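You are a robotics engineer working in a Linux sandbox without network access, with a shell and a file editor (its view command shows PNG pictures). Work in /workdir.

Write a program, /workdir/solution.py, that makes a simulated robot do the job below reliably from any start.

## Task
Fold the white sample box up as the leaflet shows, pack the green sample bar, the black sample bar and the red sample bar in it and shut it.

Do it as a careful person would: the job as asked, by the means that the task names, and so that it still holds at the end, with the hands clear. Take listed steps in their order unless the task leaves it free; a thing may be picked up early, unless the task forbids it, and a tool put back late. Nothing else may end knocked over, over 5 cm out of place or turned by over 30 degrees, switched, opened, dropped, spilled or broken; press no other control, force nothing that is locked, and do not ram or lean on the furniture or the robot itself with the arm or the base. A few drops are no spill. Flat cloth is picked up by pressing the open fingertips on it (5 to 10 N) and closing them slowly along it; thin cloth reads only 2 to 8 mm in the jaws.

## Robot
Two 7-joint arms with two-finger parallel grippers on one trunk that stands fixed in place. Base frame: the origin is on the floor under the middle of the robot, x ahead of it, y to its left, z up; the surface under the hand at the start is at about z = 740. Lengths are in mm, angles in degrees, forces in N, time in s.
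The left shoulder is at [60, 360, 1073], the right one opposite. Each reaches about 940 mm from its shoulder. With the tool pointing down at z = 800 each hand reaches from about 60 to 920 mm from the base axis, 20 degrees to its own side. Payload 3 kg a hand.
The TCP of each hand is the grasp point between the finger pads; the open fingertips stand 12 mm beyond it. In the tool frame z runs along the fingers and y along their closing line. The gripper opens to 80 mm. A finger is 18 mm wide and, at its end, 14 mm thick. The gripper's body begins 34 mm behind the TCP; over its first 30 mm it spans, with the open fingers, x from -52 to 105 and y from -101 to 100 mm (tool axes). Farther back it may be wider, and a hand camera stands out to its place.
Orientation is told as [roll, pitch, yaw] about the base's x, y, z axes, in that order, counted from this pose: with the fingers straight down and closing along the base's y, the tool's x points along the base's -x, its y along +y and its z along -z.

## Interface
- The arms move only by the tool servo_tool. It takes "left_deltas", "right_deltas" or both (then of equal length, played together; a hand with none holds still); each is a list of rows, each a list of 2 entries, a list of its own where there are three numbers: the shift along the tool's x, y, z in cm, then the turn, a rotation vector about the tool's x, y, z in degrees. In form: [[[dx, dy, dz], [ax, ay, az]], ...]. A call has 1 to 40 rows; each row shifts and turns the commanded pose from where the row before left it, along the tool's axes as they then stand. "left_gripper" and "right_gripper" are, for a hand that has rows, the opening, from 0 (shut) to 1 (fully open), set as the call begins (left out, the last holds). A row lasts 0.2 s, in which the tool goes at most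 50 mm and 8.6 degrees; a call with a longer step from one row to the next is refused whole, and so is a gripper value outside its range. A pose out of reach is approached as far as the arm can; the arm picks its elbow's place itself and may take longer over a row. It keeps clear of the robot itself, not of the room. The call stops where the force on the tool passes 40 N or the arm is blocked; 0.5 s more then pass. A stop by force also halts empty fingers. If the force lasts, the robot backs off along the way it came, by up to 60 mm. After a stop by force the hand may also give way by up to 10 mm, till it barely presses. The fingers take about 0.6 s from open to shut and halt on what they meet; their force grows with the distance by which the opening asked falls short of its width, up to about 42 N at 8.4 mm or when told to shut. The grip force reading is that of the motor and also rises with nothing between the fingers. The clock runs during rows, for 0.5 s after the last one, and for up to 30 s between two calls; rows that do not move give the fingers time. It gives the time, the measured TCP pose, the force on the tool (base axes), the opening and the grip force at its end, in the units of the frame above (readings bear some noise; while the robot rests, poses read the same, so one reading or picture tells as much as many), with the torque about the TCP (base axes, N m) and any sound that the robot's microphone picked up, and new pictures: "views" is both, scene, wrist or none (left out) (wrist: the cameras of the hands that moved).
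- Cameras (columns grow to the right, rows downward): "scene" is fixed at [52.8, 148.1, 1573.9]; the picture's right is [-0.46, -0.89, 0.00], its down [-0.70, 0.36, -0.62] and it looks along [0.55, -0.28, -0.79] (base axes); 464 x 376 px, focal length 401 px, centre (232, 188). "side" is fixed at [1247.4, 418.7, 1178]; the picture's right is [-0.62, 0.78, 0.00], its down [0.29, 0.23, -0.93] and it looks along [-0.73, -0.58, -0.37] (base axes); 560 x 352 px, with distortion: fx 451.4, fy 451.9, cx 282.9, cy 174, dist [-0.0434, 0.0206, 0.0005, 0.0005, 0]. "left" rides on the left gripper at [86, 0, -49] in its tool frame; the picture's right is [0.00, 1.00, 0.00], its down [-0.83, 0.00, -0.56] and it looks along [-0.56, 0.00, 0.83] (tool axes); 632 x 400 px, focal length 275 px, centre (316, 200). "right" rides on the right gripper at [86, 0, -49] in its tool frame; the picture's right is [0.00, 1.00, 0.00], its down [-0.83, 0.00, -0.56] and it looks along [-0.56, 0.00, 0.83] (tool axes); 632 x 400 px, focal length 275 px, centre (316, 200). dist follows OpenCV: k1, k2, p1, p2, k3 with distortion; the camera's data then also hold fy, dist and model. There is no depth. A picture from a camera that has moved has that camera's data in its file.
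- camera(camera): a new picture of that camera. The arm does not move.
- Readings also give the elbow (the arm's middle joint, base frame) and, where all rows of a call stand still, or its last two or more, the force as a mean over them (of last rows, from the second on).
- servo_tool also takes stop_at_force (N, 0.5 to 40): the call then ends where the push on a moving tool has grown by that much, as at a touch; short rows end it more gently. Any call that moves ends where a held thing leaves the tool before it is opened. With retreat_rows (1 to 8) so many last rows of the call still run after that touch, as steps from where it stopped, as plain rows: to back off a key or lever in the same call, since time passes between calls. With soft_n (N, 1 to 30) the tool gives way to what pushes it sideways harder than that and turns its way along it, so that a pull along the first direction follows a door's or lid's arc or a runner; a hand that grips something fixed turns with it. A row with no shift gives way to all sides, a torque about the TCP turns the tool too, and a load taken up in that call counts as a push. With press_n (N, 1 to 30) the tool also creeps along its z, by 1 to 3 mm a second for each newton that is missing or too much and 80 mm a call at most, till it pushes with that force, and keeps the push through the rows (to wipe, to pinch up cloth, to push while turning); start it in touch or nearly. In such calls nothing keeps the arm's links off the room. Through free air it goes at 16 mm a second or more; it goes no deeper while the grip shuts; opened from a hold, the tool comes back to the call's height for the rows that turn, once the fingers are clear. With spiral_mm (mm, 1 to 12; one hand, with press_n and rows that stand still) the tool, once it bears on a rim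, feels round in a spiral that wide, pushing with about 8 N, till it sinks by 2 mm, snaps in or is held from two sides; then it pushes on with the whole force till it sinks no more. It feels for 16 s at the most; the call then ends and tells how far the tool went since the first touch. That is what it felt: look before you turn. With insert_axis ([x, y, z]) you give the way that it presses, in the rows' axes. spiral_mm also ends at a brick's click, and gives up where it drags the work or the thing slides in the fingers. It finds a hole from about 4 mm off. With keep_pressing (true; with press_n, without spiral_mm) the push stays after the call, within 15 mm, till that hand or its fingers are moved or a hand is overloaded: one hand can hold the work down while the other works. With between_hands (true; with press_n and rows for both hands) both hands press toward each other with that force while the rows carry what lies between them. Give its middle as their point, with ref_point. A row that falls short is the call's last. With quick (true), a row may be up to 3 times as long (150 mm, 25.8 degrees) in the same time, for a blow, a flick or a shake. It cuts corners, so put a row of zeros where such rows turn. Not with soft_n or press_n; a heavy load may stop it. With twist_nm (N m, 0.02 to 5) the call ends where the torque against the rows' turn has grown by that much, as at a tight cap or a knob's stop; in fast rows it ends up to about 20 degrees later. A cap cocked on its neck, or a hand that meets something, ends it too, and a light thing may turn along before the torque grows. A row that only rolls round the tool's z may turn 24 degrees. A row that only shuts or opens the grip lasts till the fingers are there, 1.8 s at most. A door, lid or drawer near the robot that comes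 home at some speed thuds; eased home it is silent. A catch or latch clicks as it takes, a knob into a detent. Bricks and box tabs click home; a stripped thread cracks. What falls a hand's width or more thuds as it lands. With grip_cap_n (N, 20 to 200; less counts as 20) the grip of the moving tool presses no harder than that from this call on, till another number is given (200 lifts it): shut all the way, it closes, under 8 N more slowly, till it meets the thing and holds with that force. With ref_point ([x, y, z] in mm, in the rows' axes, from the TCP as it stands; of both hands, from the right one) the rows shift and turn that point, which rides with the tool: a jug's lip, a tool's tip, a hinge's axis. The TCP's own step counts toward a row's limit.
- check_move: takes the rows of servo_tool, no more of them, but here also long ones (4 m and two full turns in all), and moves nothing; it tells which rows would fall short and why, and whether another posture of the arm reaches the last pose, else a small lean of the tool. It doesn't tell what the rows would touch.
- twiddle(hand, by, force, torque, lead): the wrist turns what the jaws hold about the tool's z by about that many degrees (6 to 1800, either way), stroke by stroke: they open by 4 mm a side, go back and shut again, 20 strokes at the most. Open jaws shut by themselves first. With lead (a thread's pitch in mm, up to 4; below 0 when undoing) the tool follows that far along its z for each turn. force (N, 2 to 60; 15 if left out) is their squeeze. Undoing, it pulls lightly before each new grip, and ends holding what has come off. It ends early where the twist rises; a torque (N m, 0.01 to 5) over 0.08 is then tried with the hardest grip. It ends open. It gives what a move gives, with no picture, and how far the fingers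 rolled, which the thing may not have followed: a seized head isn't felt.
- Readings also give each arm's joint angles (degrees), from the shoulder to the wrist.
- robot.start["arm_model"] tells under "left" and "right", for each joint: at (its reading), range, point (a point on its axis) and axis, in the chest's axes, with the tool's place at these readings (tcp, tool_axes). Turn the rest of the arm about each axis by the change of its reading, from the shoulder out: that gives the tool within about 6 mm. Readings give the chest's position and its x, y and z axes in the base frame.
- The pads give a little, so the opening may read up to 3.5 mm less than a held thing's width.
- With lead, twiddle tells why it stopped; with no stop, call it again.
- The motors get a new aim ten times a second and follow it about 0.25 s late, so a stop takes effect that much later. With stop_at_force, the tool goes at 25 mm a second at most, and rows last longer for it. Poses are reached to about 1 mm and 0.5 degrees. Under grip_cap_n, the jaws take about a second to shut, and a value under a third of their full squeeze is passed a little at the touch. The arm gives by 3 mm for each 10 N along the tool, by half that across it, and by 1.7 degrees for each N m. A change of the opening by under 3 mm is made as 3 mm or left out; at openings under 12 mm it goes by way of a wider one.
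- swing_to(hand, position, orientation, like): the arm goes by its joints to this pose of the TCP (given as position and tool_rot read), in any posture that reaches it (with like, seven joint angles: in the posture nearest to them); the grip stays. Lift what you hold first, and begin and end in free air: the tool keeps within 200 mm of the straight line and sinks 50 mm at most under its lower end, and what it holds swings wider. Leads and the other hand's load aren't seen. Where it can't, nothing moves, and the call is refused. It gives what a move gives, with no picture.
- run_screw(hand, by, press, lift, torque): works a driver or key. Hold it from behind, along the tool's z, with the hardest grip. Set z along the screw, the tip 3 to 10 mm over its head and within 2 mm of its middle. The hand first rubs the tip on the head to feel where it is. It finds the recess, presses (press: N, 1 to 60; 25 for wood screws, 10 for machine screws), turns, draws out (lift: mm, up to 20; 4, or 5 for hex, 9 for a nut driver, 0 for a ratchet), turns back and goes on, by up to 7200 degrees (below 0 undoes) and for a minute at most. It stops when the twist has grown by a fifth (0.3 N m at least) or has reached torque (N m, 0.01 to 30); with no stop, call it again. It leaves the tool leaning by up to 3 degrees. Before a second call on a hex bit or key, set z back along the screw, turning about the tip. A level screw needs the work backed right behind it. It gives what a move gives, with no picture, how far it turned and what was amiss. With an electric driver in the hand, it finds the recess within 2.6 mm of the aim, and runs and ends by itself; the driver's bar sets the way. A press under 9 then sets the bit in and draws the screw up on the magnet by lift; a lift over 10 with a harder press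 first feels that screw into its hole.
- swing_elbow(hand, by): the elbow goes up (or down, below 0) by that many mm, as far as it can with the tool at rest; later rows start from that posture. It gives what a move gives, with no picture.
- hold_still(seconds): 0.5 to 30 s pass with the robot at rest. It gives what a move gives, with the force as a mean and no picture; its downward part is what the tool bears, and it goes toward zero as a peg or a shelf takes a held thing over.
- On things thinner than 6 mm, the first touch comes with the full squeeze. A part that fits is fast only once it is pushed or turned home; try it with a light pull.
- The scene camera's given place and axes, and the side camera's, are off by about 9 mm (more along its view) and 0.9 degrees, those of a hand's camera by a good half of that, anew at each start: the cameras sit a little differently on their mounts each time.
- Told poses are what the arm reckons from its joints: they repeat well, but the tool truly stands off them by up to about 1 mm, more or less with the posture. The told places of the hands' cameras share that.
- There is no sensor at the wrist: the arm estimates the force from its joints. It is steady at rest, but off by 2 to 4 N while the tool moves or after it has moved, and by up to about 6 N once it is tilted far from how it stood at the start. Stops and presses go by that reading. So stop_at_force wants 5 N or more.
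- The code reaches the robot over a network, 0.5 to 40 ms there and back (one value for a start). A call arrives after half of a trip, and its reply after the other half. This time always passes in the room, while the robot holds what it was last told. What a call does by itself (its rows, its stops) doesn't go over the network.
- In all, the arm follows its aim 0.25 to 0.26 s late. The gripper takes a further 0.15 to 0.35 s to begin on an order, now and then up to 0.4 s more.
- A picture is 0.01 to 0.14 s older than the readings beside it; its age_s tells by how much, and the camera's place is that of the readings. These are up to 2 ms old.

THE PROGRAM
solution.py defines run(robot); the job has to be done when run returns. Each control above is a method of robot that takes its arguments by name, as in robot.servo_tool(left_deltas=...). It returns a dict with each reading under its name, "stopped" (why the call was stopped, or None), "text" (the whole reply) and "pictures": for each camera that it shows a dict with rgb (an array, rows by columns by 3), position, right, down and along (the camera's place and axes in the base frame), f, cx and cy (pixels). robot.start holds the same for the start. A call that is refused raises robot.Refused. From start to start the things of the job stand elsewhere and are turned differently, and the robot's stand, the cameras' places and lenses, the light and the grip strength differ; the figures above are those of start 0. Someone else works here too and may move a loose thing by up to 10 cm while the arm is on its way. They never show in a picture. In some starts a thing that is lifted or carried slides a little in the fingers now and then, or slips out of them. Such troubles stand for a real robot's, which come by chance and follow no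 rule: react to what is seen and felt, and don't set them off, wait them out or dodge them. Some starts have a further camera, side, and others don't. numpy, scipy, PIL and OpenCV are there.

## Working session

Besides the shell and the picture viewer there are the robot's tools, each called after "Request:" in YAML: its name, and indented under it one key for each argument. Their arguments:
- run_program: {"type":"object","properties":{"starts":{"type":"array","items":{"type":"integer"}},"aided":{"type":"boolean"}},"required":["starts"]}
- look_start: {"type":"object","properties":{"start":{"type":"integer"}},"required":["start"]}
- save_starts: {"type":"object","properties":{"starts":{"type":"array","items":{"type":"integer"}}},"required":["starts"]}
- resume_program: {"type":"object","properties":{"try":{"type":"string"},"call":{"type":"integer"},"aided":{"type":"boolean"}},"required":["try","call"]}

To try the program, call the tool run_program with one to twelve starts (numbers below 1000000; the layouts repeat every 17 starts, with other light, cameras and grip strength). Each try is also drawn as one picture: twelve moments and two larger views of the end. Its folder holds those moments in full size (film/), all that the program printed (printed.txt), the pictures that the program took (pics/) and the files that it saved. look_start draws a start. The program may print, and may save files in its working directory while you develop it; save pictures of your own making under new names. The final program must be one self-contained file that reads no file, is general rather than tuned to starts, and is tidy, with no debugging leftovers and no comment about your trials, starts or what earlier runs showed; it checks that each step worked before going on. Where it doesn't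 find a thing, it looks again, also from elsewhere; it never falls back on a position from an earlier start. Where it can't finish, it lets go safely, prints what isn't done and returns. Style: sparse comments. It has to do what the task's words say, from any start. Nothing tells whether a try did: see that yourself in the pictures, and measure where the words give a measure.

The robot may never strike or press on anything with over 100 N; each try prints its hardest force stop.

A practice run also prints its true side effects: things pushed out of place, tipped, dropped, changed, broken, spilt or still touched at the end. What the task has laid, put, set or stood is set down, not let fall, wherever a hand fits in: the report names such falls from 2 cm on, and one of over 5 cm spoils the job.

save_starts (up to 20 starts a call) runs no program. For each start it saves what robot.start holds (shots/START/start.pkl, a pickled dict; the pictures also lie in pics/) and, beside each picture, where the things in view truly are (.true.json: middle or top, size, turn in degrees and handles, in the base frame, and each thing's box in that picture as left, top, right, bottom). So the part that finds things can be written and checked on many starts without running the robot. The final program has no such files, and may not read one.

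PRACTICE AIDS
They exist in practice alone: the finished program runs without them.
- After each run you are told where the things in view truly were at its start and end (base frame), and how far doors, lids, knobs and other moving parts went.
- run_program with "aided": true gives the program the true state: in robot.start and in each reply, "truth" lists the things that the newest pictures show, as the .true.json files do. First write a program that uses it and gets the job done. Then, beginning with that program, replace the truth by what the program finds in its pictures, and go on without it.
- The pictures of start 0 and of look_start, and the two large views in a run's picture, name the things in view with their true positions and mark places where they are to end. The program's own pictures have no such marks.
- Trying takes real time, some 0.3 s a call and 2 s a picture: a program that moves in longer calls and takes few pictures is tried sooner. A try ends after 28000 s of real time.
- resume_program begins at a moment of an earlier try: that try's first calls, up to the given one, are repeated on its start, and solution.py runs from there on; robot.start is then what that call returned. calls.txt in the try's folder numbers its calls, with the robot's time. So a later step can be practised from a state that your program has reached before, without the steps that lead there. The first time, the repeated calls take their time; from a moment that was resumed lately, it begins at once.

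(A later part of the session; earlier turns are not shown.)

```bash
cd /workdir && cat src/a_base.py
```

```text
"""Folds the white sample box, packs the three sample bars in it and shuts it.

Hands are +1 (left) and -1 (right). The box frame stands on the table under the middle of the
base, with u toward the front wall, v to the left and z up. Lengths are in mm, angles in degrees.
"""
import re

import cv2
import numpy as np
from scipy.optimize import least_squares
from scipy.spatial.transform import Rotation

HANDS = {1: 'left', -1: 'right'}
TABLE = 740.0
REACH = 780
DOWN = np.diag([-1.0, 1.0, -1.0])
UP = np.array([0.0, 0.0, 1.0])
TIP = (0, 0, 12)
HAND = np.array([(x, y, z) for x in (-22, 22) for y in np.linspace(-102, 102, 7) for z in (-34, -110)]
                + [(x, y, z) for x in (-52, 70, 112) for y in (-20, 20) for z in (-45, -88)])  # body and camera

CARD = 3.0
BASE_U, BASE_V, WALL = 76.5, 96.5, 43.5
LID, LID_V, WING, FLAP = 142.5, 92.0, 35.5, 36.0
BAR = np.array([85.0, 40.0, 18.0])
LOCKED = {'front': 89.5, 'top': 81, 'inner': 98, ('side', 1): 89, ('side', -1): 89, ('ear', 1, 1): 90, ('ear', -1, 1): 90}
SLOTS = {'green': 41, 'black': -41, 'red': 0}


class Blocked(Exception):
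    """A move did not go as planned; the step is tried again after a new look."""


class Stuck(Exception):
    """The job cannot be finished."""


def vec(*values):
    return np.array(values, float)


def cs(angle):
    return np.cos(np.radians(angle)), np.sin(np.radians(angle))


def rx(angle):
    c, s = cs(angle)
    return np.array([[1, 0, 0], [0, c, -s], [0, s, c]])


def ry(angle):
    c, s = cs(angle)
    return np.array([[c, 0, s], [0, 1, 0], [-s, 0, c]])


def rz(angle):
    c, s = cs(angle)
    return np.array([[c, -s, 0], [s, c, 0], [0, 0, 1]])


def about(rotvec):
    return Rotation.from_rotvec(rotvec, degrees=True).as_matrix()


def rotvec_of(matrix):
    return Rotation.from_matrix(matrix).as_rotvec(degrees=True)


def bearing(d):
    return np.degrees(np.arctan2(d[1], d[0]))


def wrap(angle, period=360):
    return (angle + period / 2) % period - period / 2


def sideways(h, lean=0):
    """Fingers closing along u, the camera on the hand's own side, leaning out to that side."""
    return rx(-h * lean) @ rz(-90 * h)


def shoulder(h):
    return vec(60, 360 * h)


class Frame:
    def __init__(self, x=0.0, y=0.0, yaw=0.0, z=0.0):
        self.xy, self.yaw, self.z = vec(x, y), yaw, z
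        self.origin, self.axes = vec(x, y, TABLE + z), rz(yaw)

    def world(self, points):
        return self.origin + np.asarray(points, float) @ self.axes.T

    def local(self, points):
        return (np.asarray(points, float) - self.origin) @ self.axes

    def pose(self, point, turn=np.eye(3), at=TIP):
        """The TCP pose that puts the tool's point `at` on `point`, turned from straight down."""
        axes = self.axes @ turn @ DOWN
        return self.world(point) - axes @ vec(*at), axes

    def toward(self, other, t):
        return Frame(*(self.xy + (other.xy - self.xy) * t), self.yaw + wrap(other.yaw - self.yaw) * t)


ROOM = Frame()


def shifted(pose, by):
    return pose[0] + by, pose[1]


class Arms:
    """Turns poses into servo rows and keeps track of where each hand has been sent."""

    def __init__(self, robot):
        self.robot = robot
        self.reading = robot.start
        self.clicks = 0
        self.sync()

    def take(self, reply):
        self.reading = reply
        self.clicks += sum(line.count('click') for line in reply['text'].splitlines() if 'heard' in line)

    def read(self, h, what):
        return np.array(self.reading[f'{HANDS[h]}_{what}'], float)

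    def pose(self, h):
        turn = Rotation.from_euler('xyz', self.read(h, 'tool_rot'), degrees=True)
        return self.read(h, 'position'), turn.as_matrix() @ DOWN

    def tip(self, h):
        position, axes = self.pose(h)
        return position + axes @ TIP

    def sync(self):
        self.aim = {h: self.pose(h) for h in HANDS}

    @staticmethod
    def yaw_and_lean(h, axes):
        """Splits an orientation into a yaw within the wrist's range and the lean left over."""
        _, _, z, w = Rotation.from_matrix(axes @ DOWN).as_quat()
        yaw = wrap(2 * bearing((w, z)) + 65 * h) - 65 * h
        return yaw, rotvec_of(axes @ DOWN @ rz(-yaw))

    def between(self, h, a, b, t):
        (yaw_a, lean_a), (yaw_b, lean_b) = self.yaw_and_lean(h, a[1]), self.yaw_and_lean(h, b[1])
        turn = about(lean_a + (lean_b - lean_a) * t) @ rz(yaw_a + (yaw_b - yaw_a) * t)
        return a[0] + (b[0] - a[0]) * t, turn @ DOWN

    def rows_needed(self, h, a, b, step):
        (yaw_a, lean_a), (yaw_b, lean_b) = self.yaw_and_lean(h, a[1]), self.yaw_and_lean(h, b[1])
        turn = abs(yaw_b - yaw_a) + np.linalg.norm(lean_b - lean_a)
        return int(np.ceil(max(np.linalg.norm(b[0] - a[0]) / step, turn / 8, 0.5)))

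    def move(self, ways, step=40, grip=None, rest=0, guard=None, feel=None, carry=False):
        """Takes each hand through its poses, in step with the other.

        A push of more than `guard` newtons raises Blocked; one of `feel` ends the move and
        returns True. Card that slips out of loose fingers matters only with `carry`.
        """
        aims = dict(self.aim)
        paths = {h: [aims[h]] for h in ways}
        for i in range(max(map(len, ways.values()))):
            legs = {h: (paths[h][-1], way[min(i, len(way) - 1)]) for h, way in ways.items()}
            n = max(self.rows_needed(h, *leg, step) for h, leg in legs.items())
            for h, leg in legs.items():
                paths[h] += [self.between(h, *leg, (k + 1) / n) for k in range(n)]
        for path in paths.values():
            path += path[-1:] * rest
        for i in range(0, len(path) - 1, 40):
            stop = self.servo({h: p[i:i + 41] for h, p in paths.items()}, grip, guard or feel)
            slipped = re.search(r'row (\d+).*left the tool', stop)
            if slipped and not carry:
                rest_of = {h: paths[h][i + int(slipped[1]):] if h in paths else [aims[h]] for h in HANDS}
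                return self.move(rest_of, step, guard=guard, feel=feel)
            if stop and feel and not slipped:
                return True
            if stop:
                raise Blocked(stop)
        return False

    def servo(self, paths, grip, limit):
        order = {'stop_at_force': limit} if limit else {}
        for h, path in paths.items():
            order[f'{HANDS[h]}_deltas'] = [[((q - p) @ a / 10).tolist(), rotvec_of(a.T @ b).tolist()]
                                           for (p, a), (q, b) in zip(path, path[1:])]
            if grip is not None:
                order[f'{HANDS[h]}_gripper'] = grip / 80
        self.take(self.robot.servo_tool(**order))
        self.aim.update({h: path[-1] for h, path in paths.items()})
        if self.reading['stopped']:
            self.sync()
        elif 'out of reach' in self.reading['text']:
            self.sync()
            raise Blocked('out of reach')
        return self.reading['stopped'] or ''

    def go(self, h, *poses, **how):
        return self.move({h: poses}, **how)

    def grip(self, h, width, rest=4):
        self.go(h, self.aim[h], grip=width, rest=rest)
        return float(self.read(h, 'grip_width'))

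    def wait(self, seconds):
        self.take(self.robot.hold_still(seconds=seconds))

    def lean(self, directions, force, first, limit):
        """Slowly advances each hand till it pushes with `force`. Returns how far they went, or None."""
        start = {h: (self.aim[h], self.read(h, 'ft_force')) for h in directions}
        gone = dict.fromkeys(directions, float(first))
        while max(gone.values()) <= limit:
            self.move({h: [shifted(start[h][0], d * gone[h])] for h, d in directions.items()}, step=1.7, rest=2)
            push = {h: (start[h][1] - self.read(h, 'ft_force')) @ d for h, d in directions.items()}
            weak = [h for h in directions if push[h] < force - 2.5]
            if not weak:
                return max(gone.values())
            for h in weak:
                gone[h] += 2.5 if push[h] < 4 else np.clip((force - push[h]) / 3, 1, 4)
        return None

    def raised(self, h, height):
        position, axes = self.aim[h]
        return shifted((position, axes), UP * max(0, TABLE + height - (position + axes @ TIP)[2]))

    def straighten(self, h, pose):
        """Swings an arm to the pose with its elbow up, if it has fallen short or its elbow has wandered."""
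        position, axes = pose
        heading = bearing((position - axes[:, 2] * 207)[:2] - shoulder(h))
        like = vec(-h * heading, 25, 0, 115, 0, 45, h * (self.yaw_and_lean(h, axes)[0] - heading))
        if (np.abs(self.read(h, 'joint angles') - like)[[0, 2, 4]].max() > 15
                or np.linalg.norm(self.read(h, 'position') - position) > 15):
            orientation = Rotation.from_matrix(axes @ DOWN).as_euler('xyz', degrees=True)
            try:
                self.take(self.robot.swing_to(hand=HANDS[h], position=position.tolist(),
                                              orientation=orientation.tolist(), like=like.tolist()))
            except self.robot.Refused:
                self.take(self.robot.swing_elbow(hand=HANDS[h], by=250))
```

```bash
cd /workdir && cat src/b_eyes.py
```

```text
def mirrored(half):
    return half + [(u, -v) for u, v in half[::-1]]


def strip(u0, u1, v):
    return mirrored([(u0, v), (u1, v)])


# Each panel of the flat blank: parent, a point on its crease, the way it extends, its outline.
PANELS = {
    'base': (None, None, None, strip(-BASE_U, BASE_U, BASE_V)),
    'front': ('base', (BASE_U, 0), 0, strip(BASE_U, 120, 96.5)),
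    'top': ('front', (120, 0), 0, strip(120, 126.5, 94)),
    'inner': ('top', (126.5, 0), 0, mirrored([(126.5, 94), (168, 91.5)])),
    'back': ('base', (-BASE_U, 0), 180, strip(-BASE_U, -120, 96.5)),
    'lid': ('back', (-120, 0), 180, strip(-120, -262.5, LID_V)),
    'flap': ('lid', (-262.5, 0), 180, mirrored([(-262.5, 88.5), (-299, 77)])),
}
for _s in HANDS:
    for _part, _parent, _crease, _heading, _shape in (
            (('side', _s), 'base', (0, BASE_V), 90, [(-74, 96.5), (74, 96.5), (74, 140), (-74, 140)]),
            (('ear', _s, 1), ('side', _s), (74, 0), 0, [(74, 99), (129.5, 99), (129.5, 128.5), (109, 138.5), (74, 138.5)]),
            (('ear', _s, -1), ('side', _s), (-74, 0), 180, [(-74, 99), (-124.5, 99), (-124.5, 128.5), (-104, 138.5), (-74, 138.5)]),
            (('wing', _s), 'lid', (0, LID_V), 90,
             [(-124, 92), (-130, 104), (-142, 115.5), (-163, 127.5), (-244, 128), (-259, 92)])):
        PANELS[_part] = (_parent, (_crease[0], _s * _crease[1]), _s * _heading, [(u, _s * v) for u, v in _shape])
HINGES = [part for part in PANELS if part != 'base']
SWING = {'side': 115, 'ear': 125, 'front': 100, 'top': 110, 'inner': 115, 'back': 95, 'lid': 100, 'flap': 125, 'wing': 100}


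def soft(x, zero, one):
    return np.clip((x - zero) / (one - zero), 0, 1)


def grid(xs, ys):
    return np.array([(x, y) for x in xs for y in ys], float)


def around(value, span, step):
    return np.arange(value - span, value + span + step / 2, step)


def slab(outline, height):
    """The lower and the upper face of a flat piece, with six corners each."""
    outline = list(outline) + [outline[-1]] * (6 - len(outline))
    return np.array([[(u, v, z) for u, v in outline] for z in (0, height)], float)


def rim(slabs, is_cut, spacing):
    """Points along the outlines of slabs: rows of slab, corner, share of the way to the next, cut or creased."""
    rows = []
    for k, (face, _) in enumerate(slabs):
        for i in range(6):
            ends = face[[i, (i + 1) % 6], :2]
            n = int(np.linalg.norm(ends[1] - ends[0]) / spacing)
            rows += [(k, i, (j + 0.5) / n, is_cut(k, ends)) for j in range(n)]
    return [np.array(column) for column in zip(*rows)]


def is_cut_edge(k, ends):
    part = list(PANELS)[k]
    creases = [PANELS[hinge][1:3] for hinge in HINGES if part in (hinge, PANELS[hinge][0])]
    return not any(np.abs((ends - point) @ cs(heading)).max() < 1 for point, heading in creases)


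BLANK = np.array([slab(panel[3], CARD) for panel in PANELS.values()])
BLANK_RIM = rim(BLANK, is_cut_edge, 5)
BRICK = slab(strip(-BAR[0] / 2, BAR[0] / 2, BAR[1] / 2), BAR[2])[:, :4].reshape(8, 3)
HALO = (BRICK - 9 * UP) * (1 + 10 / BAR) + 9 * UP
PAGE = slab([(-211, 0), (211, 0), (211, -302), (-211, -302)], 1)[None]
PAGE_RIM = rim(PAGE, lambda k, ends: True, 6)
LEAFLET = PAGE @ rx(-60).T + 3 * UP


def folded(angle):
    """The blank's panels in the box frame, folded by these hinge angles."""
    placed = {'base': (np.eye(3), np.zeros(3))}
    for part in HINGES:
        parent, crease, heading, _ = PANELS[part]
        turn, point = rz(heading) @ ry(-angle[part]) @ rz(-heading), vec(*crease, CARD / 2)
        axes, origin = placed[parent]
        placed[part] = axes @ turn, origin + axes @ (point - turn @ point)
    return np.array([flat @ axes.T + origin for flat, (axes, origin) in zip(BLANK, placed.values())])


def differ(angle, other):
    change = {part: angle[part] - other[part] for part in HINGES}
    change['inner'] += change.pop('top')  # the wall top is too narrow to be read by itself
    return max(map(abs, change.values()))


class Camera:
    def __init__(self):
        self.mount = np.zeros(6)  # shift and turn from its told place
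        self.wood = vec(-0.16, -0.33, -0.57)  # log colour of the wood against white card
        self.white = np.log(vec(190, 190, 190))


class Picture:
    """One view of a hand camera, with its colours taken relative to the table's wood."""

    ROWS = 268  # the fingers show below this row

    def __init__(self, shot, camera):
        self.camera = camera
        self.position = np.array(shot['position'], float)
        self.axes = np.stack([shot['right'], shot['down'], shot['along']], 1)
        self.lens = vec(shot['f'], shot.get('fy', shot['f'])), vec(shot['cx'], shot['cy']) - 0.5
        self.dist = shot.get('dist')
        self.settle()
        log = np.log(np.asarray(shot['rgb'])[:self.ROWS].astype(np.float32) + 4)
        warm, mid = log[..., 0] - log[..., 2], log[..., 1] - log[..., 2]
        wood = (warm > 0.25) & (mid > 0.35 * warm) & (mid < 0.8 * warm) & (log[..., 0] > 4.2)
        if wood.sum() > 3000:
            camera.white = np.median(log[wood], 0) - camera.wood
        self.colour = cv2.GaussianBlur(log - camera.white.astype(np.float32), (0, 0), 0.8)
        red, green, blue = np.moveaxis(self.colour, -1, 0)
        self.light, self.warm, self.green = (red + green + blue) / 3, red - blue, green - (red + blue) / 2
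        self.tones = np.dstack([self.light, -2.5 * self.warm])
        self.wood = (soft(self.warm, 0.15, 0.3) * soft(self.warm, 0.75, 0.6) * soft(self.green, -0.07, -0.02)
                     * soft(self.green, 0.16, 0.1) * soft(self.light, -1.4, -1.1))
        grey = soft(np.abs(self.warm) + np.abs(self.green), 0.3, 0.17)
        self.card = (grey * (soft(self.light, -0.6, -0.3) - 0.3 * soft(self.light, -0.9, -1.3))
                     - (1 - grey) * (0.3 + 0.7 * soft(self.light, -0.95, -0.6)))
        self.glare = grey * soft(self.light, -0.9, -0.6)
        self.marble = {'green': soft(self.green, 0.13, 0.22) * soft(np.abs(self.warm + 0.2), 0.45, 0.3),
                       'black': soft(np.abs(self.green), 0.16, 0.1) * soft(self.light, -0.55, -0.75) * soft(self.light + 5 * self.warm, -0.85, -1.2),
                       'red': soft(self.green, -0.09, -0.18) * soft(self.warm, 0.15, 0.3)}

    def settle(self):
        """Applies the camera's offset on its mount."""
        self.eye = self.position + self.axes @ self.camera.mount[:3]
        self.eye_axes = self.axes @ about(self.camera.mount[3:])

    def project(self, points):
        local = (points - self.eye) @ self.eye_axes
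        xy = local[..., :2] / np.maximum(local[..., 2:], 20)
        if self.dist is not None:
            k1, k2, _, _, k3 = self.dist
            r2 = np.minimum((xy ** 2).sum(-1, keepdims=True), 2.5)
            xy = xy * (1 + r2 * (k1 + r2 * (k2 + r2 * k3)))
        return xy * self.lens[0] + self.lens[1]

    def sees(self, pixels, margin=0):
        return ((pixels >= margin) & (pixels <= np.array(self.light.shape[::-1]) - 1 - margin)).all(-1)

    def shows(self, bar):
        return self.sees(self.project(bar.world(BRICK[4:])), -2).all()

    def pick(self, image, pixels):
        """Nearest pixel values; 0 outside the picture."""
        index = np.clip(np.rint(pixels), 0, np.array(image.shape[1::-1]) - 1).astype(int)
        return image[index[..., 1], index[..., 0]] * self.sees(pixels)

    def cover(self, solids):
        """The mask of the pixels that these convex solids cover."""
        mask = np.zeros(self.light.shape, np.uint8)
        for pixels in self.project(np.asarray(solids)):
            cv2.fillConvexPoly(mask, cv2.convexHull(np.rint(pixels.reshape(-1, 2) * 8).astype(np.int32)), 1, shift=3)
        return mask > 0

    def sharpness(self, solid):
        """How much of a convex solid's outline lies on an edge."""
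        hull = cv2.convexHull(self.project(solid).astype(np.float32))[:, 0]
        sides = np.roll(hull, -1, 0) - hull
        lengths = np.linalg.norm(sides, axis=1)
        points = hull[:, None] + sides[:, None] * np.linspace(0.05, 0.95, 12)[:, None]
        normal = (sides @ [[0, -2], [2, 0]] / lengths[:, None])[:, None]
        inner, outer = (cv2.remap(self.colour, (points + d).astype(np.float32), None, cv2.INTER_LINEAR,
                                  borderMode=cv2.BORDER_REPLICATE) for d in (-normal, normal))
        return np.average(soft(np.linalg.norm(inner - outer, axis=-1), 0.2, 0.7).mean(1), weights=lengths)


class Edges:
    """The points on the outlines of card faces at which a picture should show an edge."""

    def __init__(self, picture, slabs, rim):
        owner, corner, t, cut = rim
        across = slabs[:, 1, 0] - slabs[:, 0, 0]
        upper = ((picture.eye - slabs[:, 0, 0]) * across).sum(1) > 0
        faces = slabs[np.arange(len(slabs)), upper.astype(int)]
        facing = across * np.where(upper, 1, -1)[:, None] / np.linalg.norm(across, axis=1, keepdims=True)
        sides = np.roll(faces, -1, 1) - faces
        outward = np.cross(sides, facing[:, None])
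        outward *= np.sign(((faces - faces.mean(1, keepdims=True)) * outward).sum(-1, keepdims=True))
        outward /= np.linalg.norm(outward, axis=-1, keepdims=True) + 1e-9
        points = faces[owner, corner] + sides[owner, corner] * t[:, None]
        pixels = picture.project(points)
        along = picture.project(points + 0.01 * sides[owner, corner]) - pixels
        normal = along @ [[0, -1], [1, 0]] / (np.linalg.norm(along, axis=1, keepdims=True) + 1e-9)
        normal *= np.sign(((picture.project(points + outward[owner, corner]) - pixels) * normal).sum(1, keepdims=True))

        # Where each line of sight crosses each face's plane, and how far inside its outline.
        rays = points - picture.eye
        slope = rays @ facing.T
        depth = ((faces[:, 0] - picture.eye) * facing).sum(1) / np.where(np.abs(slope) < 1e-6, 1e-6, slope)
        beyond = (((picture.eye - faces) * outward).sum(-1)
                  + depth[..., None] * (rays @ outward.reshape(-1, 3).T).reshape(len(rays), -1, 6))
        inside = np.where(outward.any(-1), beyond, -np.inf).max(-1) < np.where(cut, 2.5, -1)[:, None]
        inside[np.arange(len(owner)), owner] = False
        hidden = (inside & (depth > 0) & (depth < 0.996)).any(1)
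        backed = picture.pick(picture.cover(faces), pixels + 2.5 * normal)
        brown = cut & ((rays * outward[owner, corner]).sum(1) < -0.45 * np.linalg.norm(rays, axis=1))
        shown = ~hidden & picture.sees(pixels, 3)

        # A cut edge shows as a brown strip; with card behind it, its far side is an edge too.
        near, far = np.flatnonzero(shown & (brown | ~backed)), np.flatnonzero(shown & brown & backed)
        keep = np.r_[near, far]
        self.picture, self.normal, self.cut = picture, np.r_[normal[near], -normal[far]], cut[keep]
        self.at = owner[keep], np.r_[upper[owner[near]], ~upper[owner[far]]].astype(int), corner[keep], t[keep, None]

    def pixels(self, slabs):
        owner, face, corner, t = self.at
        return self.picture.project(slabs[owner, face, corner] * (1 - t) + slabs[owner, face, (corner + 1) % 6] * t)

    def contrast(self, slabs, reach):
        """How much lighter or greyer it is inside than outside, at whole pixel offsets up to `reach`."""
        at = self.pixels(slabs)[:, None] + self.normal[:, None] * np.arange(-reach - 1, reach + 2)[:, None]
        if not len(at):
            return np.zeros((0, 2 * reach + 1))
        tones = cv2.remap(self.picture.tones, at.astype(np.float32), None, cv2.INTER_LINEAR, borderMode=cv2.BORDER_REPLICATE)
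        return np.linalg.norm(np.maximum(tones[:, :-2] - tones[:, 2:], 0), axis=-1)

    def match(self, slabs, reach):
        """Where the picture has its edge near each point, and how far that can be trusted."""
        contrast = self.contrast(slabs, reach + 1)
        offsets = np.arange(-reach, reach + 1)
        peak = (contrast[:, 1:-1] >= contrast[:, :-2]) & (contrast[:, 1:-1] >= contrast[:, 2:])
        strength = peak * np.minimum(contrast[:, 1:-1], 0.6)
        best = np.argmax(strength * (1 - 0.5 * np.abs(offsets) / reach), 1)
        rows = np.arange(len(best))
        low, mid, high = (contrast[rows, best + k] for k in range(3))
        offset = offsets[best] + np.clip(0.5 * (high - low) / np.maximum(2 * mid - low - high, 1e-3), -0.5, 0.5)
        trust = soft(strength[rows, best], 0.1, 0.45) * np.where(self.cut, 1, 0.5)
        return self.pixels(slabs) + self.normal * offset[:, None], trust


def refine(pictures, model, rim, values, spread, reaches):
    """Fits a model's outlines to the pictures' edges.

    `model` turns values into slabs; `spread` is how far each value is expected to be off.
    Returns the values and the share of the outline that lies on an edge.
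    """
    values = expected = np.array(values, float)
    for reach in reaches:
        slabs = model(values)
        found = [(edges, *edges.match(slabs, reach)) for edges in (Edges(picture, slabs, rim) for picture in pictures)]
        trust = np.concatenate([weight for _, _, weight in found])
        if len(trust) < 20:
            return values, 0.0

        def misses(values):
            slabs = model(values)
            return np.concatenate([((edges.pixels(slabs) - target) * edges.normal).sum(1) for edges, target, _ in found])

        def residuals(x):
            miss, scale = misses(expected + spread * x), 0.25 * reach + 0.2
            return np.r_[trust * scale * np.sign(miss) * np.sqrt(np.log1p((miss / scale) ** 2)), 0.5 * x]

        values = expected + spread * least_squares(residuals, (values - expected) / spread, max_nfev=12, ftol=1e-4).x
    return values, np.mean((np.abs(misses(values)) < 1.3) & (trust > 0.1))


def search(pictures, terms, places, yaws):
    """Scores frames on a grid; `terms` pair points of the frame with a map of each picture.

    Returns the frames at the best places, best first.
    """
    if not len(places):
        return []
    places = np.c_[places, np.zeros(len(places))]
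    scores = np.zeros((len(yaws), len(places)))
    for points, of in terms:
        maps = [cv2.GaussianBlur(of(picture).astype(np.float32), (0, 0), 1.2) for picture in pictures]
        for i, yaw in enumerate(yaws):
            world = Frame(0, 0, yaw).world(points) + places[:, None]
            scores[i] += sum(picture.pick(image, picture.project(world)).mean(1) for picture, image in zip(pictures, maps))
    best, left = [], scores.max(0)
    while len(best) < 4 and np.isfinite(left).any():
        k = left.argmax()
        best.append(Frame(*places[k, :2], yaws[scores[:, k].argmax()]))
        left[np.linalg.norm(places - places[k], axis=1) < 35] = -np.inf
    return best


def climb(score, values, steps, shrinks):
    """Raises a score by changing one value at a time, in ever smaller steps."""
    values, best = np.array(values, float), score(values)
    for step in [np.diag(steps) / 2 ** k for k in range(shrinks)]:
        for _ in range(12):
            before = best
            for change in [*step, *-step]:
                better = score(values + change)
                if better > best:
                    values, best = values + change, better
            if best == before:
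                break
    return values, best


class BoxFit:
    """Fits the box's place and hinge angles to a pair of pictures."""

    def __init__(self, pictures, bars, expected):
        self.pictures, self.expected = pictures, expected
        bricks = np.reshape([bar.world(BRICK) for bar in bars], (-1, 8, 3))
        self.bases = [np.where(picture.cover(bricks), -picture.card, picture.card) for picture in pictures]

    def area(self, slabs):
        """How well the colours agree: card where the box is, but for the bars that lie in view on its base."""
        total = 0
        for picture, base in zip(self.pictures, self.bases):
            others = picture.cover(slabs[1:])
            total += picture.card[others].sum() + base[picture.cover(slabs[:1]) & ~others].sum()
        return total

    def score(self, box, angle):
        slabs = box.world(folded(angle))
        contrast = np.vstack([Edges(picture, slabs, BLANK_RIM).contrast(slabs, 1) for picture in self.pictures])
        lines = soft((contrast * (0.8, 1, 0.8)).max(1), 0.05, 0.35) - 0.4
        surprise = sum(min(abs(angle[part] - self.expected[part]) / 25, 1) for part in HINGES)
        return self.area(slabs) / 60 + lines.sum() - 12 * surprise

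    def place(self, box, angle):
        slabs = folded(angle)
        values, _ = climb(lambda p: self.area(Frame(*p).world(slabs)), (*box.xy, box.yaw), (8, 8, 3), 3)
        frames = [self.settle(frame, angle, [], (5, 3))[0] for frame in (box, Frame(*values))]
        return max(frames, key=lambda frame: self.score(frame, angle))

    def settle(self, box, angle, parts, reaches):
        def angles(values):
            return {**angle, **dict(zip(parts, values[3:]))}

        values, share = refine(self.pictures, lambda p: Frame(*p[:3]).world(folded(angles(p))), BLANK_RIM,
                               [*box.xy, box.yaw] + [angle[part] for part in parts], np.r_[9, 9, 3, [2.5] * len(parts)], reaches)
        return Frame(*values[:3]), angles(values), share

    def swing(self, box, angle, part):
        def turned(values):
            return max(({**angle, part: a} for a in values), key=lambda other: self.score(box, other))

        most = SWING[part if isinstance(part, str) else part[0]]
        coarse = turned([angle[part], *range(0, most + 1, 5)])[part]
        return turned(np.clip(around(coarse, 3, 1.5), 0, most))

    def fit(self, box, angle, parts):
        box = self.place(box, angle)
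        for _ in range(2):
            start = angle
            for part in parts:
                angle = self.swing(box, angle, part)
            if differ(angle, start) < 10:
                break
            box = self.place(box, angle)
        box, angle, share = self.settle(box, angle, parts, (3, 2))
        return self.score(box, angle), share, box, angle


class Bar(Frame):
    """The frame of a bar's underside; xy is under its middle, and z is 0 when it lies on the table."""

    def __init__(self, x, y, yaw, z=0.0, roll=0.0, pitch=0.0):
        super().__init__(x, y, yaw, z)
        self.values = vec(x, y, yaw, z, roll, pitch)
        self.axes = self.axes @ ry(pitch) @ rx(roll)
        self.origin = self.origin + BAR[2] / 2 * (UP - self.axes[:, 2])
        self.level = z < 9 and max(abs(roll), abs(pitch)) < 8


class BarFit:
    """Fits a bar of one colour to the pictures in which it lies in full view."""

    def __init__(self, pictures, name, guess):
        self.views = [(picture, np.dstack([picture.marble[name], picture.wood, picture.glare]).astype(np.float32))
                      for picture in pictures if picture.shows(guess)]

    def cues(self, bar):
        """The shares of its colour, of wood and of glare on the bar's top and round it, and its outline's sharpness."""
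        rows = []
        for picture, maps in self.views:
            top, body, halo = (picture.cover([bar.world(solid)]) for solid in (BRICK[4:], BRICK, HALO))
            rows.append([*cv2.mean(maps, top.view(np.uint8))[:3], *cv2.mean(maps, (halo & ~body).view(np.uint8))[:3],
                         picture.sharpness(bar.world(BRICK))])
        return np.mean(rows, 0)

    def fit(self, guess, steps):
        free = np.flatnonzero(steps)

        def bar(values):
            full = guess.values.copy()
            full[free] = values
            return Bar(*full)

        def score(values):
            return self.cues(bar(values)) @ (1, -1, 0, -0.6, 0.6, 0, 0.6) - np.abs(bar(values).values[4:]).max() // 50

        values, best = climb(score, guess.values[free], np.take(steps, free), 4)
        return best, bar(values)

    def best(self, guess):
        """The fitted bar and a rating from 0 to 1. Its height and tilt need two views."""
        if not self.views:
            return 0, None
        if len(self.views) == 1:
            _, bar = self.fit(guess, (4, 4, 6, 0, 0, 0))
        else:
            score, bar = self.fit(Bar(*guess.values[:4]), (4, 4, 6, 4, 0, 0))
            if bar.z > 7:
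                starts = [Bar(*bar.values[:4], *tilt) for tilt in ((0, 25), (0, -25), (25, 0), (-25, 0))]
                tilted = max((self.fit(start, (4, 4, 6, 4, 8, 8)) for start in starts), key=lambda fit: fit[0])
                bar = tilted[1] if tilted[0] > score + 0.03 else bar
            else:
                _, bar = self.fit(Bar(*bar.values[:3]), (1, 1, 2, 0, 0, 0))
        return self.cues(bar) @ (0.6, -0.6, 0.2, -0.6, 0, 0, 0.4) - 0.1 * (not bar.level), bar


class Eyes:
    def __init__(self, robot):
        self.robot = robot
        self.cameras = {h: Camera() for h in HANDS}

    def picture(self, h):
        return Picture(self.robot.camera(camera=HANDS[h])['pictures'][HANDS[h]], self.cameras[h])

    @staticmethod
    def box_terms(angle):
        faces = folded(angle)[:, 1]
        inside = (0.8 * faces + 0.2 * faces.mean(1, keepdims=True)).reshape(-1, 3)
        ring = np.unique([(*(corner[:2] + d), 0) for corner in faces.reshape(-1, 3)
                          for d in ((18, 0), (-18, 0), (0, 18), (0, -18))], axis=0)
        hulls = [cv2.convexHull(face[:, :2].astype(np.float32)) for face in faces]
        clear = [max(cv2.pointPolygonTest(hull, tuple(p[:2]), True) for hull in hulls) < -12 for p in ring]
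        return [(inside, lambda picture: picture.card), (ring[clear], lambda picture: -picture.card)]

    def find_box(self, pictures, angle, places, yaws):
        terms = self.box_terms(angle)
        box = search(pictures, terms, places, yaws)[0]
        return search(pictures, terms, box.xy + grid(around(0, 24, 6), around(0, 24, 6)), around(box.yaw, 10, 2))[0]

    def calibrate(self, pictures, box):
        """Finds how the cameras sit on their mounts and how they show white, from several views of the flat blank."""
        def model(values):
            self.cameras[1].mount, self.cameras[-1].mount = values[3:9], values[9:]
            for picture in pictures:
                picture.settle()
            return Frame(*values[:3]).world(BLANK)

        values, share = refine(pictures, model, BLANK_RIM, np.r_[box.xy, box.yaw, np.zeros(12)],
                               np.r_[20, 20, 5, [4, 4, 9, 0.5, 0.5, 0.5] * 2], (16, 12, 9, 6, 3, 2))
        model(values)
        if share < 0.7:
            return None
        box = Frame(*values[:3])
        for camera in self.cameras.values():
            tint = np.median(np.vstack([picture.colour[picture.cover(box.world(BLANK))]
                                        for picture in pictures if picture.camera is camera]), 0)
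            camera.wood -= tint - tint.mean()
        return box

    def read_box(self, pictures, box, likely, parts, bars):
        """The box's frame and the angles of these hinges, or None; `likely` lists sets of angles, the expected first."""
        fitter = BoxFit(pictures, bars, likely[0])
        guesses = [angle for k, angle in enumerate(likely) if all(differ(angle, other) > 20 for other in likely[:k])]
        fits = [fitter.fit(box, angle, parts) for angle in guesses]
        if max(share for _, share, _, _ in fits) < 0.7:
            near = box.xy + grid(around(0, 140, 20), around(0, 140, 20))
            fits += [fitter.fit(self.find_box(pictures, angle, near, around(box.yaw, 48, 8)), angle, parts) for angle in guesses]
        _, share, box, angle = max(fits, key=lambda fit: fit[0])
        return (box, angle) if share > 0.6 else None

    @staticmethod
    def table_edge(pictures, point, across, along):
        """The outermost place where the wood ends; a view from outside also shows the table's side."""
        found = []
        for picture in pictures:
            inner, outer = (picture.project(np.array([[(*point(a + d, b), TABLE) for b in along] for a in across], float))
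                            for d in np.array([-1, 1]) * (across[1] - across[0]) * 2)
            step = (picture.pick(picture.wood, inner) - picture.pick(picture.wood, outer)) * picture.sees(inner) * picture.sees(outer)
            score = np.convolve(step.mean(1), np.ones(5) / 5, 'same')
            if score.max() > 0.25:
                found.append(score.argmax())
        return across[int(np.percentile(found, 30))] if found else None

    def table_edges(self, pictures):
        left = self.table_edge(pictures, lambda y, x: (x, y), range(-100, 300, 2), range(300, 850, 10))
        if left is None:
            return None, None
        return left, self.table_edge(pictures, lambda x, y: (x, y), range(400, 100, -2), range(left - 300, left, 10))

    @staticmethod
    def find_leaflets(pictures):
        """The leaflets on either side of the bars; each frame lies under the middle of one's lower edge."""
        leaflets = []
        for end, xs in ((1, range(600, 900, 6)), (-1, range(800, 1100, 6))):
            page = [(x, 9) for x in range(-120, 0, 14)] + [(-7, z) for z in (20, 35, 50, 70, 90)]
            table = [(x, 10) for x in range(-120, 20, 14)] + [(14, y) for y in (0, -10, -20)]
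            terms = [(np.array([(end * x, -0.58 * z, z + 3) for x, z in page]), lambda picture: picture.card),
                     (np.array([(end * x, y, 0) for x, y in table]), lambda picture: -picture.card)]
            corner = search(pictures, terms, grid(xs, range(-560, -150, 6)), range(-20, 21, 4))[0]
            values, share = refine(pictures, lambda p: Frame(*p).world(LEAFLET), PAGE_RIM,
                                   (*corner.world((-211 * end, 0, 0))[:2], corner.yaw), vec(9, 9, 3), (6, 3, 2))
            if share > 0.3:
                leaflets.append(Frame(*values))
        return leaflets

    @staticmethod
    def find_bar(pictures, name, places, known):
        """The bar of this colour, where it was known to be or at one of the places, or None."""
        height = np.full(len(places), TABLE + BAR[2])
        places = places[np.max([p.pick(p.marble[name], p.project(np.c_[places, height])) for p in pictures], 0) > 0.5]
        top = np.c_[grid((-38, -30, -10, 10, 30, 38), (-15, 0, 15)), np.full(18, BAR[2])]
        ring = np.c_[np.r_[grid((-30, 0, 30), (-33, 33)), grid((-56, 56), (-10, 10))], np.full(10, 12)]
        terms = [(top, lambda p: p.marble[name] - p.wood), (ring, lambda p: -0.6 * p.marble[name])]
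        guesses = [Bar(*frame.xy, frame.yaw) for frame in search(pictures, terms, places, range(0, 180, 10))]
        fits = [(0.5, None)] + [BarFit(pictures, name, guess).best(guess) for guess in guesses]
        if known is not None:
            rating, bar = BarFit(pictures, name, known).best(known)
            fits.append((rating + 0.1 * (bar is not None and np.linalg.norm(bar.xy - known.xy) < 8), bar))
        return max(fits, key=lambda fit: fit[0])[1]
```

```bash
cd /workdir && sed -n 1,360p src/c_job.py
```

```text
def on_lid(back, lid, r, depth=0.0):
    """(u, z) of the point r along the lid and `depth` inside it, at these two hinge angles."""
    (c0, s0), (c1, s1) = cs(back), cs(back + lid)
    return -BASE_U - WALL * c0 - r * c1 + depth * s1, CARD / 2 + WALL * s0 + r * s1 + depth * c1


def ramp(*keys, n=6):
    """Rows of values running evenly from each key to the next."""
    keys = np.array(keys, float)
    return [a + (b - a) * (k + 1) / n for a, b in zip(keys, keys[1:]) for k in range(n)]


def gap_to(points, frame, half):
    """Distance of points on the table from a rectangle; below 0 inside it."""
    d = np.abs((points - frame.xy) @ frame.axes[:2, :2]) - half
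    return np.linalg.norm(np.maximum(d, 0), axis=-1) + np.minimum(d.max(-1), 0)


def outline(frame, half):
    ring = [(a, b) for a in np.linspace(-1, 1, 7) for b in np.linspace(-1, 1, 7) if 1 in (abs(a), abs(b))]
    return frame.xy + (np.array(ring) * half) @ frame.axes[:2, :2].T


class Job:
    def __init__(self, robot):
        self.arms = Arms(robot)
        self.eyes = Eyes(robot)
        self.box = None
        self.seen = dict.fromkeys(HINGES, 0.0)
        self.angle = dict(self.seen)
        self.mishaps = []
        self.bars = {}
        self.crowded = set()
        self.leaflets = []
        self.left_edge = self.near_edge = None
        self.pictures = []
        self.locked = False
        self.doing, self.attempt, self.refusals = 'finding the box', 0, 0

    # Looking

    def view(self, frame, u, v, z, yaw=90):
        """Pictures from both hands, held side by side over the frame."""
        arms = self.arms
        poses = {h: frame.pose((u, v * h, z), rz(-yaw * h)) for h in HANDS}
        try:
            arms.move({h: [arms.raised(h, 110), poses[h]] for h in HANDS}, rest=1)
        except Blocked:
            self.let_go()
        for h in HANDS:
            arms.straighten(h, poses[h])
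        arms.sync()
        return [self.eyes.picture(h) for h in HANDS]

    def overview(self, x=520):
        return self.view(Frame(x, -90), 0, 205, 380)

    def survey(self):
        self.arms.move({h: [self.arms.raised(h, 380)] for h in HANDS}, grip=0)
        for x in (520, 580, 460):
            pictures = self.overview(x)
            self.box = self.eyes.find_box(pictures, self.angle, grid(range(380, 780, 20), range(-400, 200, 20)), range(-90, 91, 8))
            over = Frame(520, self.box.xy[1])
            pictures += self.view(over, 120, 150, 330, 180) + self.view(over, -120, 150, 330, 0)
            self.box = self.eyes.calibrate(pictures, self.box)
            self.left_edge, self.near_edge = self.eyes.table_edges(pictures)
            if self.box is not None and self.left_edge is not None:
                self.scan_bars()
                return
        raise Stuck('the flat box was not found')

    def look(self, doubt=False):
        """Finds the box and reads its hinge angles. Doubt or a surprise gets a second view."""
        fixed = LOCKED if self.locked else ('top', 'inner') if self.arms.clicks >= 2 else ()
        loose = [part for part in HINGES if part not in fixed]
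        packed = [bar for bar in self.bars.values() if self.in_box(bar)]
        likely = [self.angle, self.seen] + [{**self.seen, **change} for change in self.mishaps]
        self.pictures, self.mishaps = [], []
        for attempt in range(4):
            u, z = ((-50, 280), (50, 380))[attempt % 2]
            new = self.view(Frame(*self.box.xy), u, 135, z) if attempt < 2 else self.overview(440 + 40 * attempt)
            self.pictures = self.pictures[-2:] + new
            if attempt == 0 and (doubt or self.angle['lid'] > 50):
                continue
            found = self.eyes.read_box(self.pictures, self.box, likely, loose, packed)
            if found and (attempt or differ(found[1], self.angle) < 20):
                self.box, self.seen = found
                self.angle = dict(self.seen)
                return
        raise Stuck('the box is lost from sight')

    def note_bar(self, pictures, name, places=None):
        """Finds a bar at one of the places, or else round where it was last seen; forgets it if it isn't there."""
        known = self.bars.pop(name, None)
        if places is None:
            places = known.xy + grid(around(0, 120, 5), around(0, 120, 5))
        bar = self.eyes.find_bar(pictures, name, places, known)
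        if bar is not None:
            self.bars[name] = bar
        return bar

    def scan_bars(self, x=660):
        pictures = self.view(Frame(x, self.left_edge - 230), 0, 150, 380, 0)
        for name in SLOTS:
            if name not in self.bars or any(picture.shows(self.bars[name]) for picture in pictures):
                self.note_bar(pictures + self.pictures, name, grid(range(350, 1050, 6), range(-560, self.left_edge, 6)))
        return pictures

    # Steps

    def work(self):
        self.survey()
        self.look()
        for s in HANDS:
            self.step('folding up a side', lambda: self.angle['side', s] > 62, lambda: self.fold_side(s), self.first_place)
        for f in (-1, 1):
            for s in HANDS:
                self.step('turning in an ear', lambda: self.angle['ear', s, f] > 62, lambda: self.fold_ear(s, f),
                          self.first_place)
        self.step('rolling over the front wall', self.is_locked, self.fold_front, self.front_place)
        self.locked = True
        self.angle.update(LOCKED)
        for s in HANDS:
            self.step('creasing a back ear', lambda: self.angle['ear', s, -1] > 85, lambda: self.tuck_ear(s), self.lid_place)
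        self.step('folding up the flap', lambda: self.angle['flap'] > 85, self.fold_flap, self.lid_place)
        for s in HANDS:
            self.step('folding up a wing', lambda: self.angle['wing', s] > 38, lambda: self.fold_wing(s), self.lid_place)
        self.step('raising the back wall', lambda: self.angle['back'] > 28, self.raise_back, self.last_place)
        self.leaflets = self.eyes.find_leaflets(self.scan_bars())
        self.look()
        for name in SLOTS:
            self.step(f'packing the {name} bar', lambda: self.packed(name), lambda: self.pack(name), self.last_place, 10)
        self.step('shutting the lid', self.is_shut, self.shut, self.last_place)

    def step(self, name, done, act, place, tries=6):
        """Repeats an action, with the box at its place, till a look shows that it has worked."""
        self.doing, self.attempt, self.refusals, moves = name, 0, 0, 0
        while not done():
            if self.attempt == tries or moves == 8:
                raise Stuck('it did not work after several tries')
            try:
                if self.astray(place()):
                    moves += 1
                    (self.shift if self.locked else self.drag)(place())
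                else:
                    self.attempt += 1
                    act()
            except (Blocked, self.arms.robot.Refused) as why:
                print(f'{name}: {why}')
                self.refusals += 'out of reach' in str(why)
                self.let_go()
                self.look(doubt=True)
            else:
                self.look()

    def let_go(self):
        arms, clear = self.arms, 200 if self.locked else 105
        for h in HANDS:
            try:
                width = float(arms.read(h, 'grip_width'))
                if width > 1:
                    arms.grip(h, 80 if width > 8 and not self.locked else min(width + 10, 80))
                if arms.tip(h)[2] < TABLE + clear:
                    back = shifted(arms.aim[h], -50 * arms.aim[h][1][:, 2])
                    arms.go(h, shifted(arms.aim[h], 8 * UP), back, step=10)
                    arms.go(h, arms.raised(h, clear), step=25)
            except (Blocked, arms.robot.Refused):
                arms.sync()

    # Where the box is worked on: at the table's left edge, far from the leaflet and short of the bars

    def place(self, x, room):
        nearest = min((outline(bar, BAR[:2] / 2)[:, 0].min() for bar in self.bars.values()
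                       if gap_to(bar.xy, self.box, (BASE_U, BASE_V)) > 0), default=np.inf)
        return Frame(np.clip(nearest - room, x - 40, x), self.left_edge - 92)

    def first_place(self):
        return self.place(500, 210)

    def front_place(self):
        return self.first_place() if self.angle['front'] < 12 else self.box

    def lid_place(self):
        # The flap's edge must lie well on the table or well beyond it, for a finger to catch it.
        length = BASE_U + WALL + LID + FLAP
        on, off = self.near_edge + length + 36, self.near_edge + length - 18
        return self.place(max(on, 575) if on < 600 else min(off, 575), 115)

    def last_place(self):
        return Frame(545, self.left_edge - 92)

    def astray(self, place):
        return np.linalg.norm(self.box.xy - place.xy) > 11 or abs(self.box.yaw - place.yaw) > 3.5

    def slide_box(self, place, poses):
        """Moves the hands that hold the box as one with it; `poses` gives them for a box frame."""
        n = int(max(np.linalg.norm(place.xy - self.box.xy) / 12, abs(wrap(place.yaw - self.box.yaw)) / 2.5)) + 1
        rows = [poses(self.box.toward(place, (k + 1) / n)) for k in range(n)]
        self.arms.move({h: [row[h] for row in rows] for h in rows[0]}, rest=2)
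        self.box = place

    def drag(self, place):
        """Slides the blank under two fingertips, one behind the other."""
        def strain(spots):
            cost = 0
            for box in (self.box, place):
                at = {h: box.world((*spots[h], 0))[:2] for h in HANDS}
                far = np.array([np.linalg.norm(at[h] - shoulder(h)) for h in HANDS])
                cost += (3 * np.maximum(far - 760, 0) + 0.3 * np.maximum(470 - far, 0)).sum()
                cost += 3 * max(at[-1][1] - at[1][1], 0) + sum(max(self.near_edge + 30 - x, 0) * 3 for x, _ in at.values())
            return cost

        def poses(box, z):
            return {h: box.pose((*spots[h], z), sideways(h, 10)) for h in HANDS}

        arms = self.arms
        options = [{f: (u, 12 * f + 8), -f: (u - 225, 8 - 12 * f)} for f in HANDS for u in (30, 110)]
        spots = sorted(options, key=strain)[self.refusals % len(options)]
        arms.move({h: [pose] for h, pose in poses(self.box, 70).items()}, grip=0)
        arms.move({h: [pose] for h, pose in poses(self.box, 9).items()}, guard=12)
        if arms.lean(dict.fromkeys(HANDS, -UP), 10, 7, 16) is None:
            raise Blocked('no card under the fingers')
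        held = {h: (self.box.local(p), self.box.axes.T @ axes) for h, (p, axes) in arms.aim.items()}
        self.slide_box(place, lambda box: {h: (box.world(p), box.axes @ axes) for h, (p, axes) in held.items()})

    def pinch_front(self, h, v=0, lean=0):
        def pose(box, z=18):
            return box.pose((BASE_U - 3.2, v, z), sideways(h, lean))

        self.arms.go(h, pose(self.box, 100), pose(self.box, 58), grip=34, step=30)
        self.arms.go(h, pose(self.box), guard=12)
        if not 7 < self.arms.grip(h, 5, 5) < 16:
            raise Blocked('the front wall is not between the fingers')
        return pose

    def unpinch(self, h, pose):
        self.arms.grip(h, 34, 3)
        self.arms.go(h, pose(self.box, 110), grip=34, step=25)

    def shift(self, place):
        h = 1 if self.box.xy[1] > 0 else -1
        pose = self.pinch_front(h)
        self.slide_box(place, lambda box: {h: pose(box)})
        self.unpinch(h, pose)

    # Folding

    def hold_down(self, h, u, v, turn, force, other):
        """Pins the card with shut fingers while the other hand waits at the pose `other`."""
        arms = self.arms
        z = CARD - min((turn @ DOWN @ vec(x, y, 0))[2] for x in (-7, 7) for y in (-13, 13))
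        arms.move({h: [self.box.pose((u, v + 25 * h, 105), turn)], -h: [other]}, grip=0)
        arms.go(h, self.box.pose((u, v, 60), turn), self.box.pose((u, v, z + 5), turn), guard=14)
        if arms.lean({h: -UP}, force + 2 * min(self.attempt - 1, 2), 7, 26) is None:
            raise Blocked('no card under the fingers')

    def lift_edge(self, h, hinge, heading, length, turn, angle, holder):
        """Catches a panel's free edge with the outside of the shut fingers.

        Returns a function that gives the hand's pose for the panel's angle.
        """
        arms, out = self.arms, rz(heading)[:, 0]

        def pose(a, r, lift=0):
            c, s = cs(a)
            return self.box.pose(vec(*hinge, CARD / 2) + out * (r * c + 14) + UP * (r * s - 2 * max(c, 0) + lift), turn)

        def beside(lift):
            return shifted(pose(angle, length - 10, lift), self.box.axes @ out * (10 * cs(angle)[0] + 6))

        self.hold_down(-h, *holder, beside(95))
        arms.go(h, beside(45))
        arms.go(h, beside(5), guard=12)
        free = arms.read(h, 'ft_force')[2]
        arms.go(h, beside(-0.7), step=0.8, rest=1)
        # A finger that slides on the table judders, so it is set just clear of where it has felt it.
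        lift = np.interp(arms.read(h, 'ft_force')[2] - free, (0, 1, 8), (0.3, 1.2, 3))
        arms.go(h, beside(lift + 2), beside(lift - 0.7), step=1.4)
        # An arm that pulls toward its body rises a little, so that push is aimed downward.
        inward = -self.box.axes @ out - 0.17 * max(out[0], 0) * UP
        gone = arms.lean({h: inward}, 12 + 2 * min(self.attempt, 4), 7, 24 if angle < 15 else 16)
        if gone is None and angle < 15:
            raise Blocked('the edge was missed')
        first = length + 6 - gone if angle < 15 else length - 10
        return lambda a: pose(a, np.interp(a, (50, 85), (first, length - 10)))

    def start_angle(self, part):
        return self.angle[part] if self.angle[part] > 6 else 0

    def fold_over(self, h, part, hinge, length, holder, top, hold):
        angle = self.start_angle(part)
        pose = self.lift_edge(h, hinge, 90 * h, length, np.eye(3), angle, holder)
        self.arms.go(h, *[pose(a) for a in np.linspace(angle, top, int((top - angle) / 5) + 2)[1:]], rest=2)
        if hold:
            self.arms.wait(hold)
        away = shifted(pose(0.45 * top), self.box.axes @ vec(0, 22 * h, 8))
        self.arms.go(h, *[pose(a) for a in np.linspace(top, 0.55 * top, 6)], away, shifted(away, 70 * UP))
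        self.angle[part] = 0.56 * top

    def fold_side(self, s):
        # Card springs back to under 0.6 of its deepest fold, so creases are overbent and held.
        self.fold_over(s, ('side', s), (35, s * (BASE_V - 0.5)), WALL, (-35, -s * 41, sideways(-s, 12), 22), 136, 5)

    def lid_holder(self, h, u, v, yaw, roll, lean):
        return u, -h * v, rz(-h * yaw) @ ry(-roll) @ sideways(h, lean), 22

    def fold_wing(self, s):
        # The wings are left springy: their rubbing on the sides is what keeps the lid shut.
        self.fold_over(s, ('wing', s), (-205, s * LID_V), WING, self.lid_holder(-s, -167, -43, 38, -12, 19),
                       92 + 6 * self.attempt, 0)

    def fold_flap(self):
        arms, angle, top, h = self.arms, self.start_angle('flap'), 172, 1 if self.box.xy[1] < 25 else -1
        hinge, out, r = vec(-BASE_U - WALL - LID, 15 * h, CARD / 2), vec(-1, 0, 0), FLAP - 10

        def spun(t):
            c, s = cs(t)
            return self.box.pose(hinge + out * (2 + 14 * c + 8 * s) + UP * (r - 4), ry(-t / 9) @ rz(h * (t - 90)))

        def over(a):
            c, s = cs(a)
            return self.box.pose(hinge + (r - 2) * (out * c + UP * s) + 9 * (out * s - UP * c), ry(-10), (0, 0, 3))

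        pose = self.lift_edge(h, hinge[:2], 180, FLAP, rz(-90 * h), angle, self.lid_holder(-h, -170, -42, 47, 13, 21))
        arms.go(h, *[pose(a) for a in np.linspace(angle, 85, 18)[1:]], *[spun(t) for t in range(0, 91, 15)],
                *[over(a) for a in np.linspace(95, top, 16)], rest=2)
        arms.wait(5)
        arms.go(h, *[over(a) for a in np.linspace(top, 90, 7)], shifted(over(90), 80 * UP))
        self.angle['flap'] = 0.58 * top

    def fold_ear(self, s, f):
        """Turns an ear in with the fingers loosely astride it; f is 1 at the front, -1 at the back."""
        arms, side, start = self.arms, self.angle['side', s], self.start_angle(('ear', s, f))

        def pose(a, z=27, wall=86):
            lean, (c, n), d = rx(-s * (90 - wall)), cs(a), 39 + 2 * f
            point = vec(f * 74, s * BASE_V, CARD / 2) + lean @ vec(f * c * d, -s * n * d, z)
            return self.box.pose(point, lean @ rz(-s * f * a - (0 if f > 0 else 180 * s)))

        holder = (-200, -s * 20, sideways(-s, 8)) if f > 0 else (150, -s * 20, rz(s * 20) @ sideways(-s, 12))
        self.hold_down(-s, *holder, 12, pose(start, 110))
        arms.go(s, pose(start, 55, side), grip=26, rest=2)
        arms.go(s, pose(start, 27, side), guard=12)
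        arms.go(s, pose(start), grip=6, rest=4)
        self.angle['ear', s, f] = 80
        arms.go(s, *[pose(a) for a in np.arange(start + 5, 146, 5)], guard=15)
        arms.wait(5)
        arms.go(s, *[pose(a) for a in range(138, 80, -7)], pose(85, 90), grip=14)

    def tuck_ear(self, s):
        """Overbends a back ear till it rests square and no longer stands in the back wall's way."""
        def pose(a, z=40, back=0):
            c, n = cs(a)
            return self.box.pose((-74 - 34 * c - 1.5 * n - back, s * (BASE_V - 34 * n + 1.5 * c - 9), z),
                                 sideways(s, 13), (0, 14 * s, -4))

        arms, start, top = self.arms, min(self.angle['ear', s, -1], 80), 155 + 3 * self.attempt
        arms.go(s, self.box.pose((-140, 130 * s, 150), sideways(s, 13)), grip=0)
```

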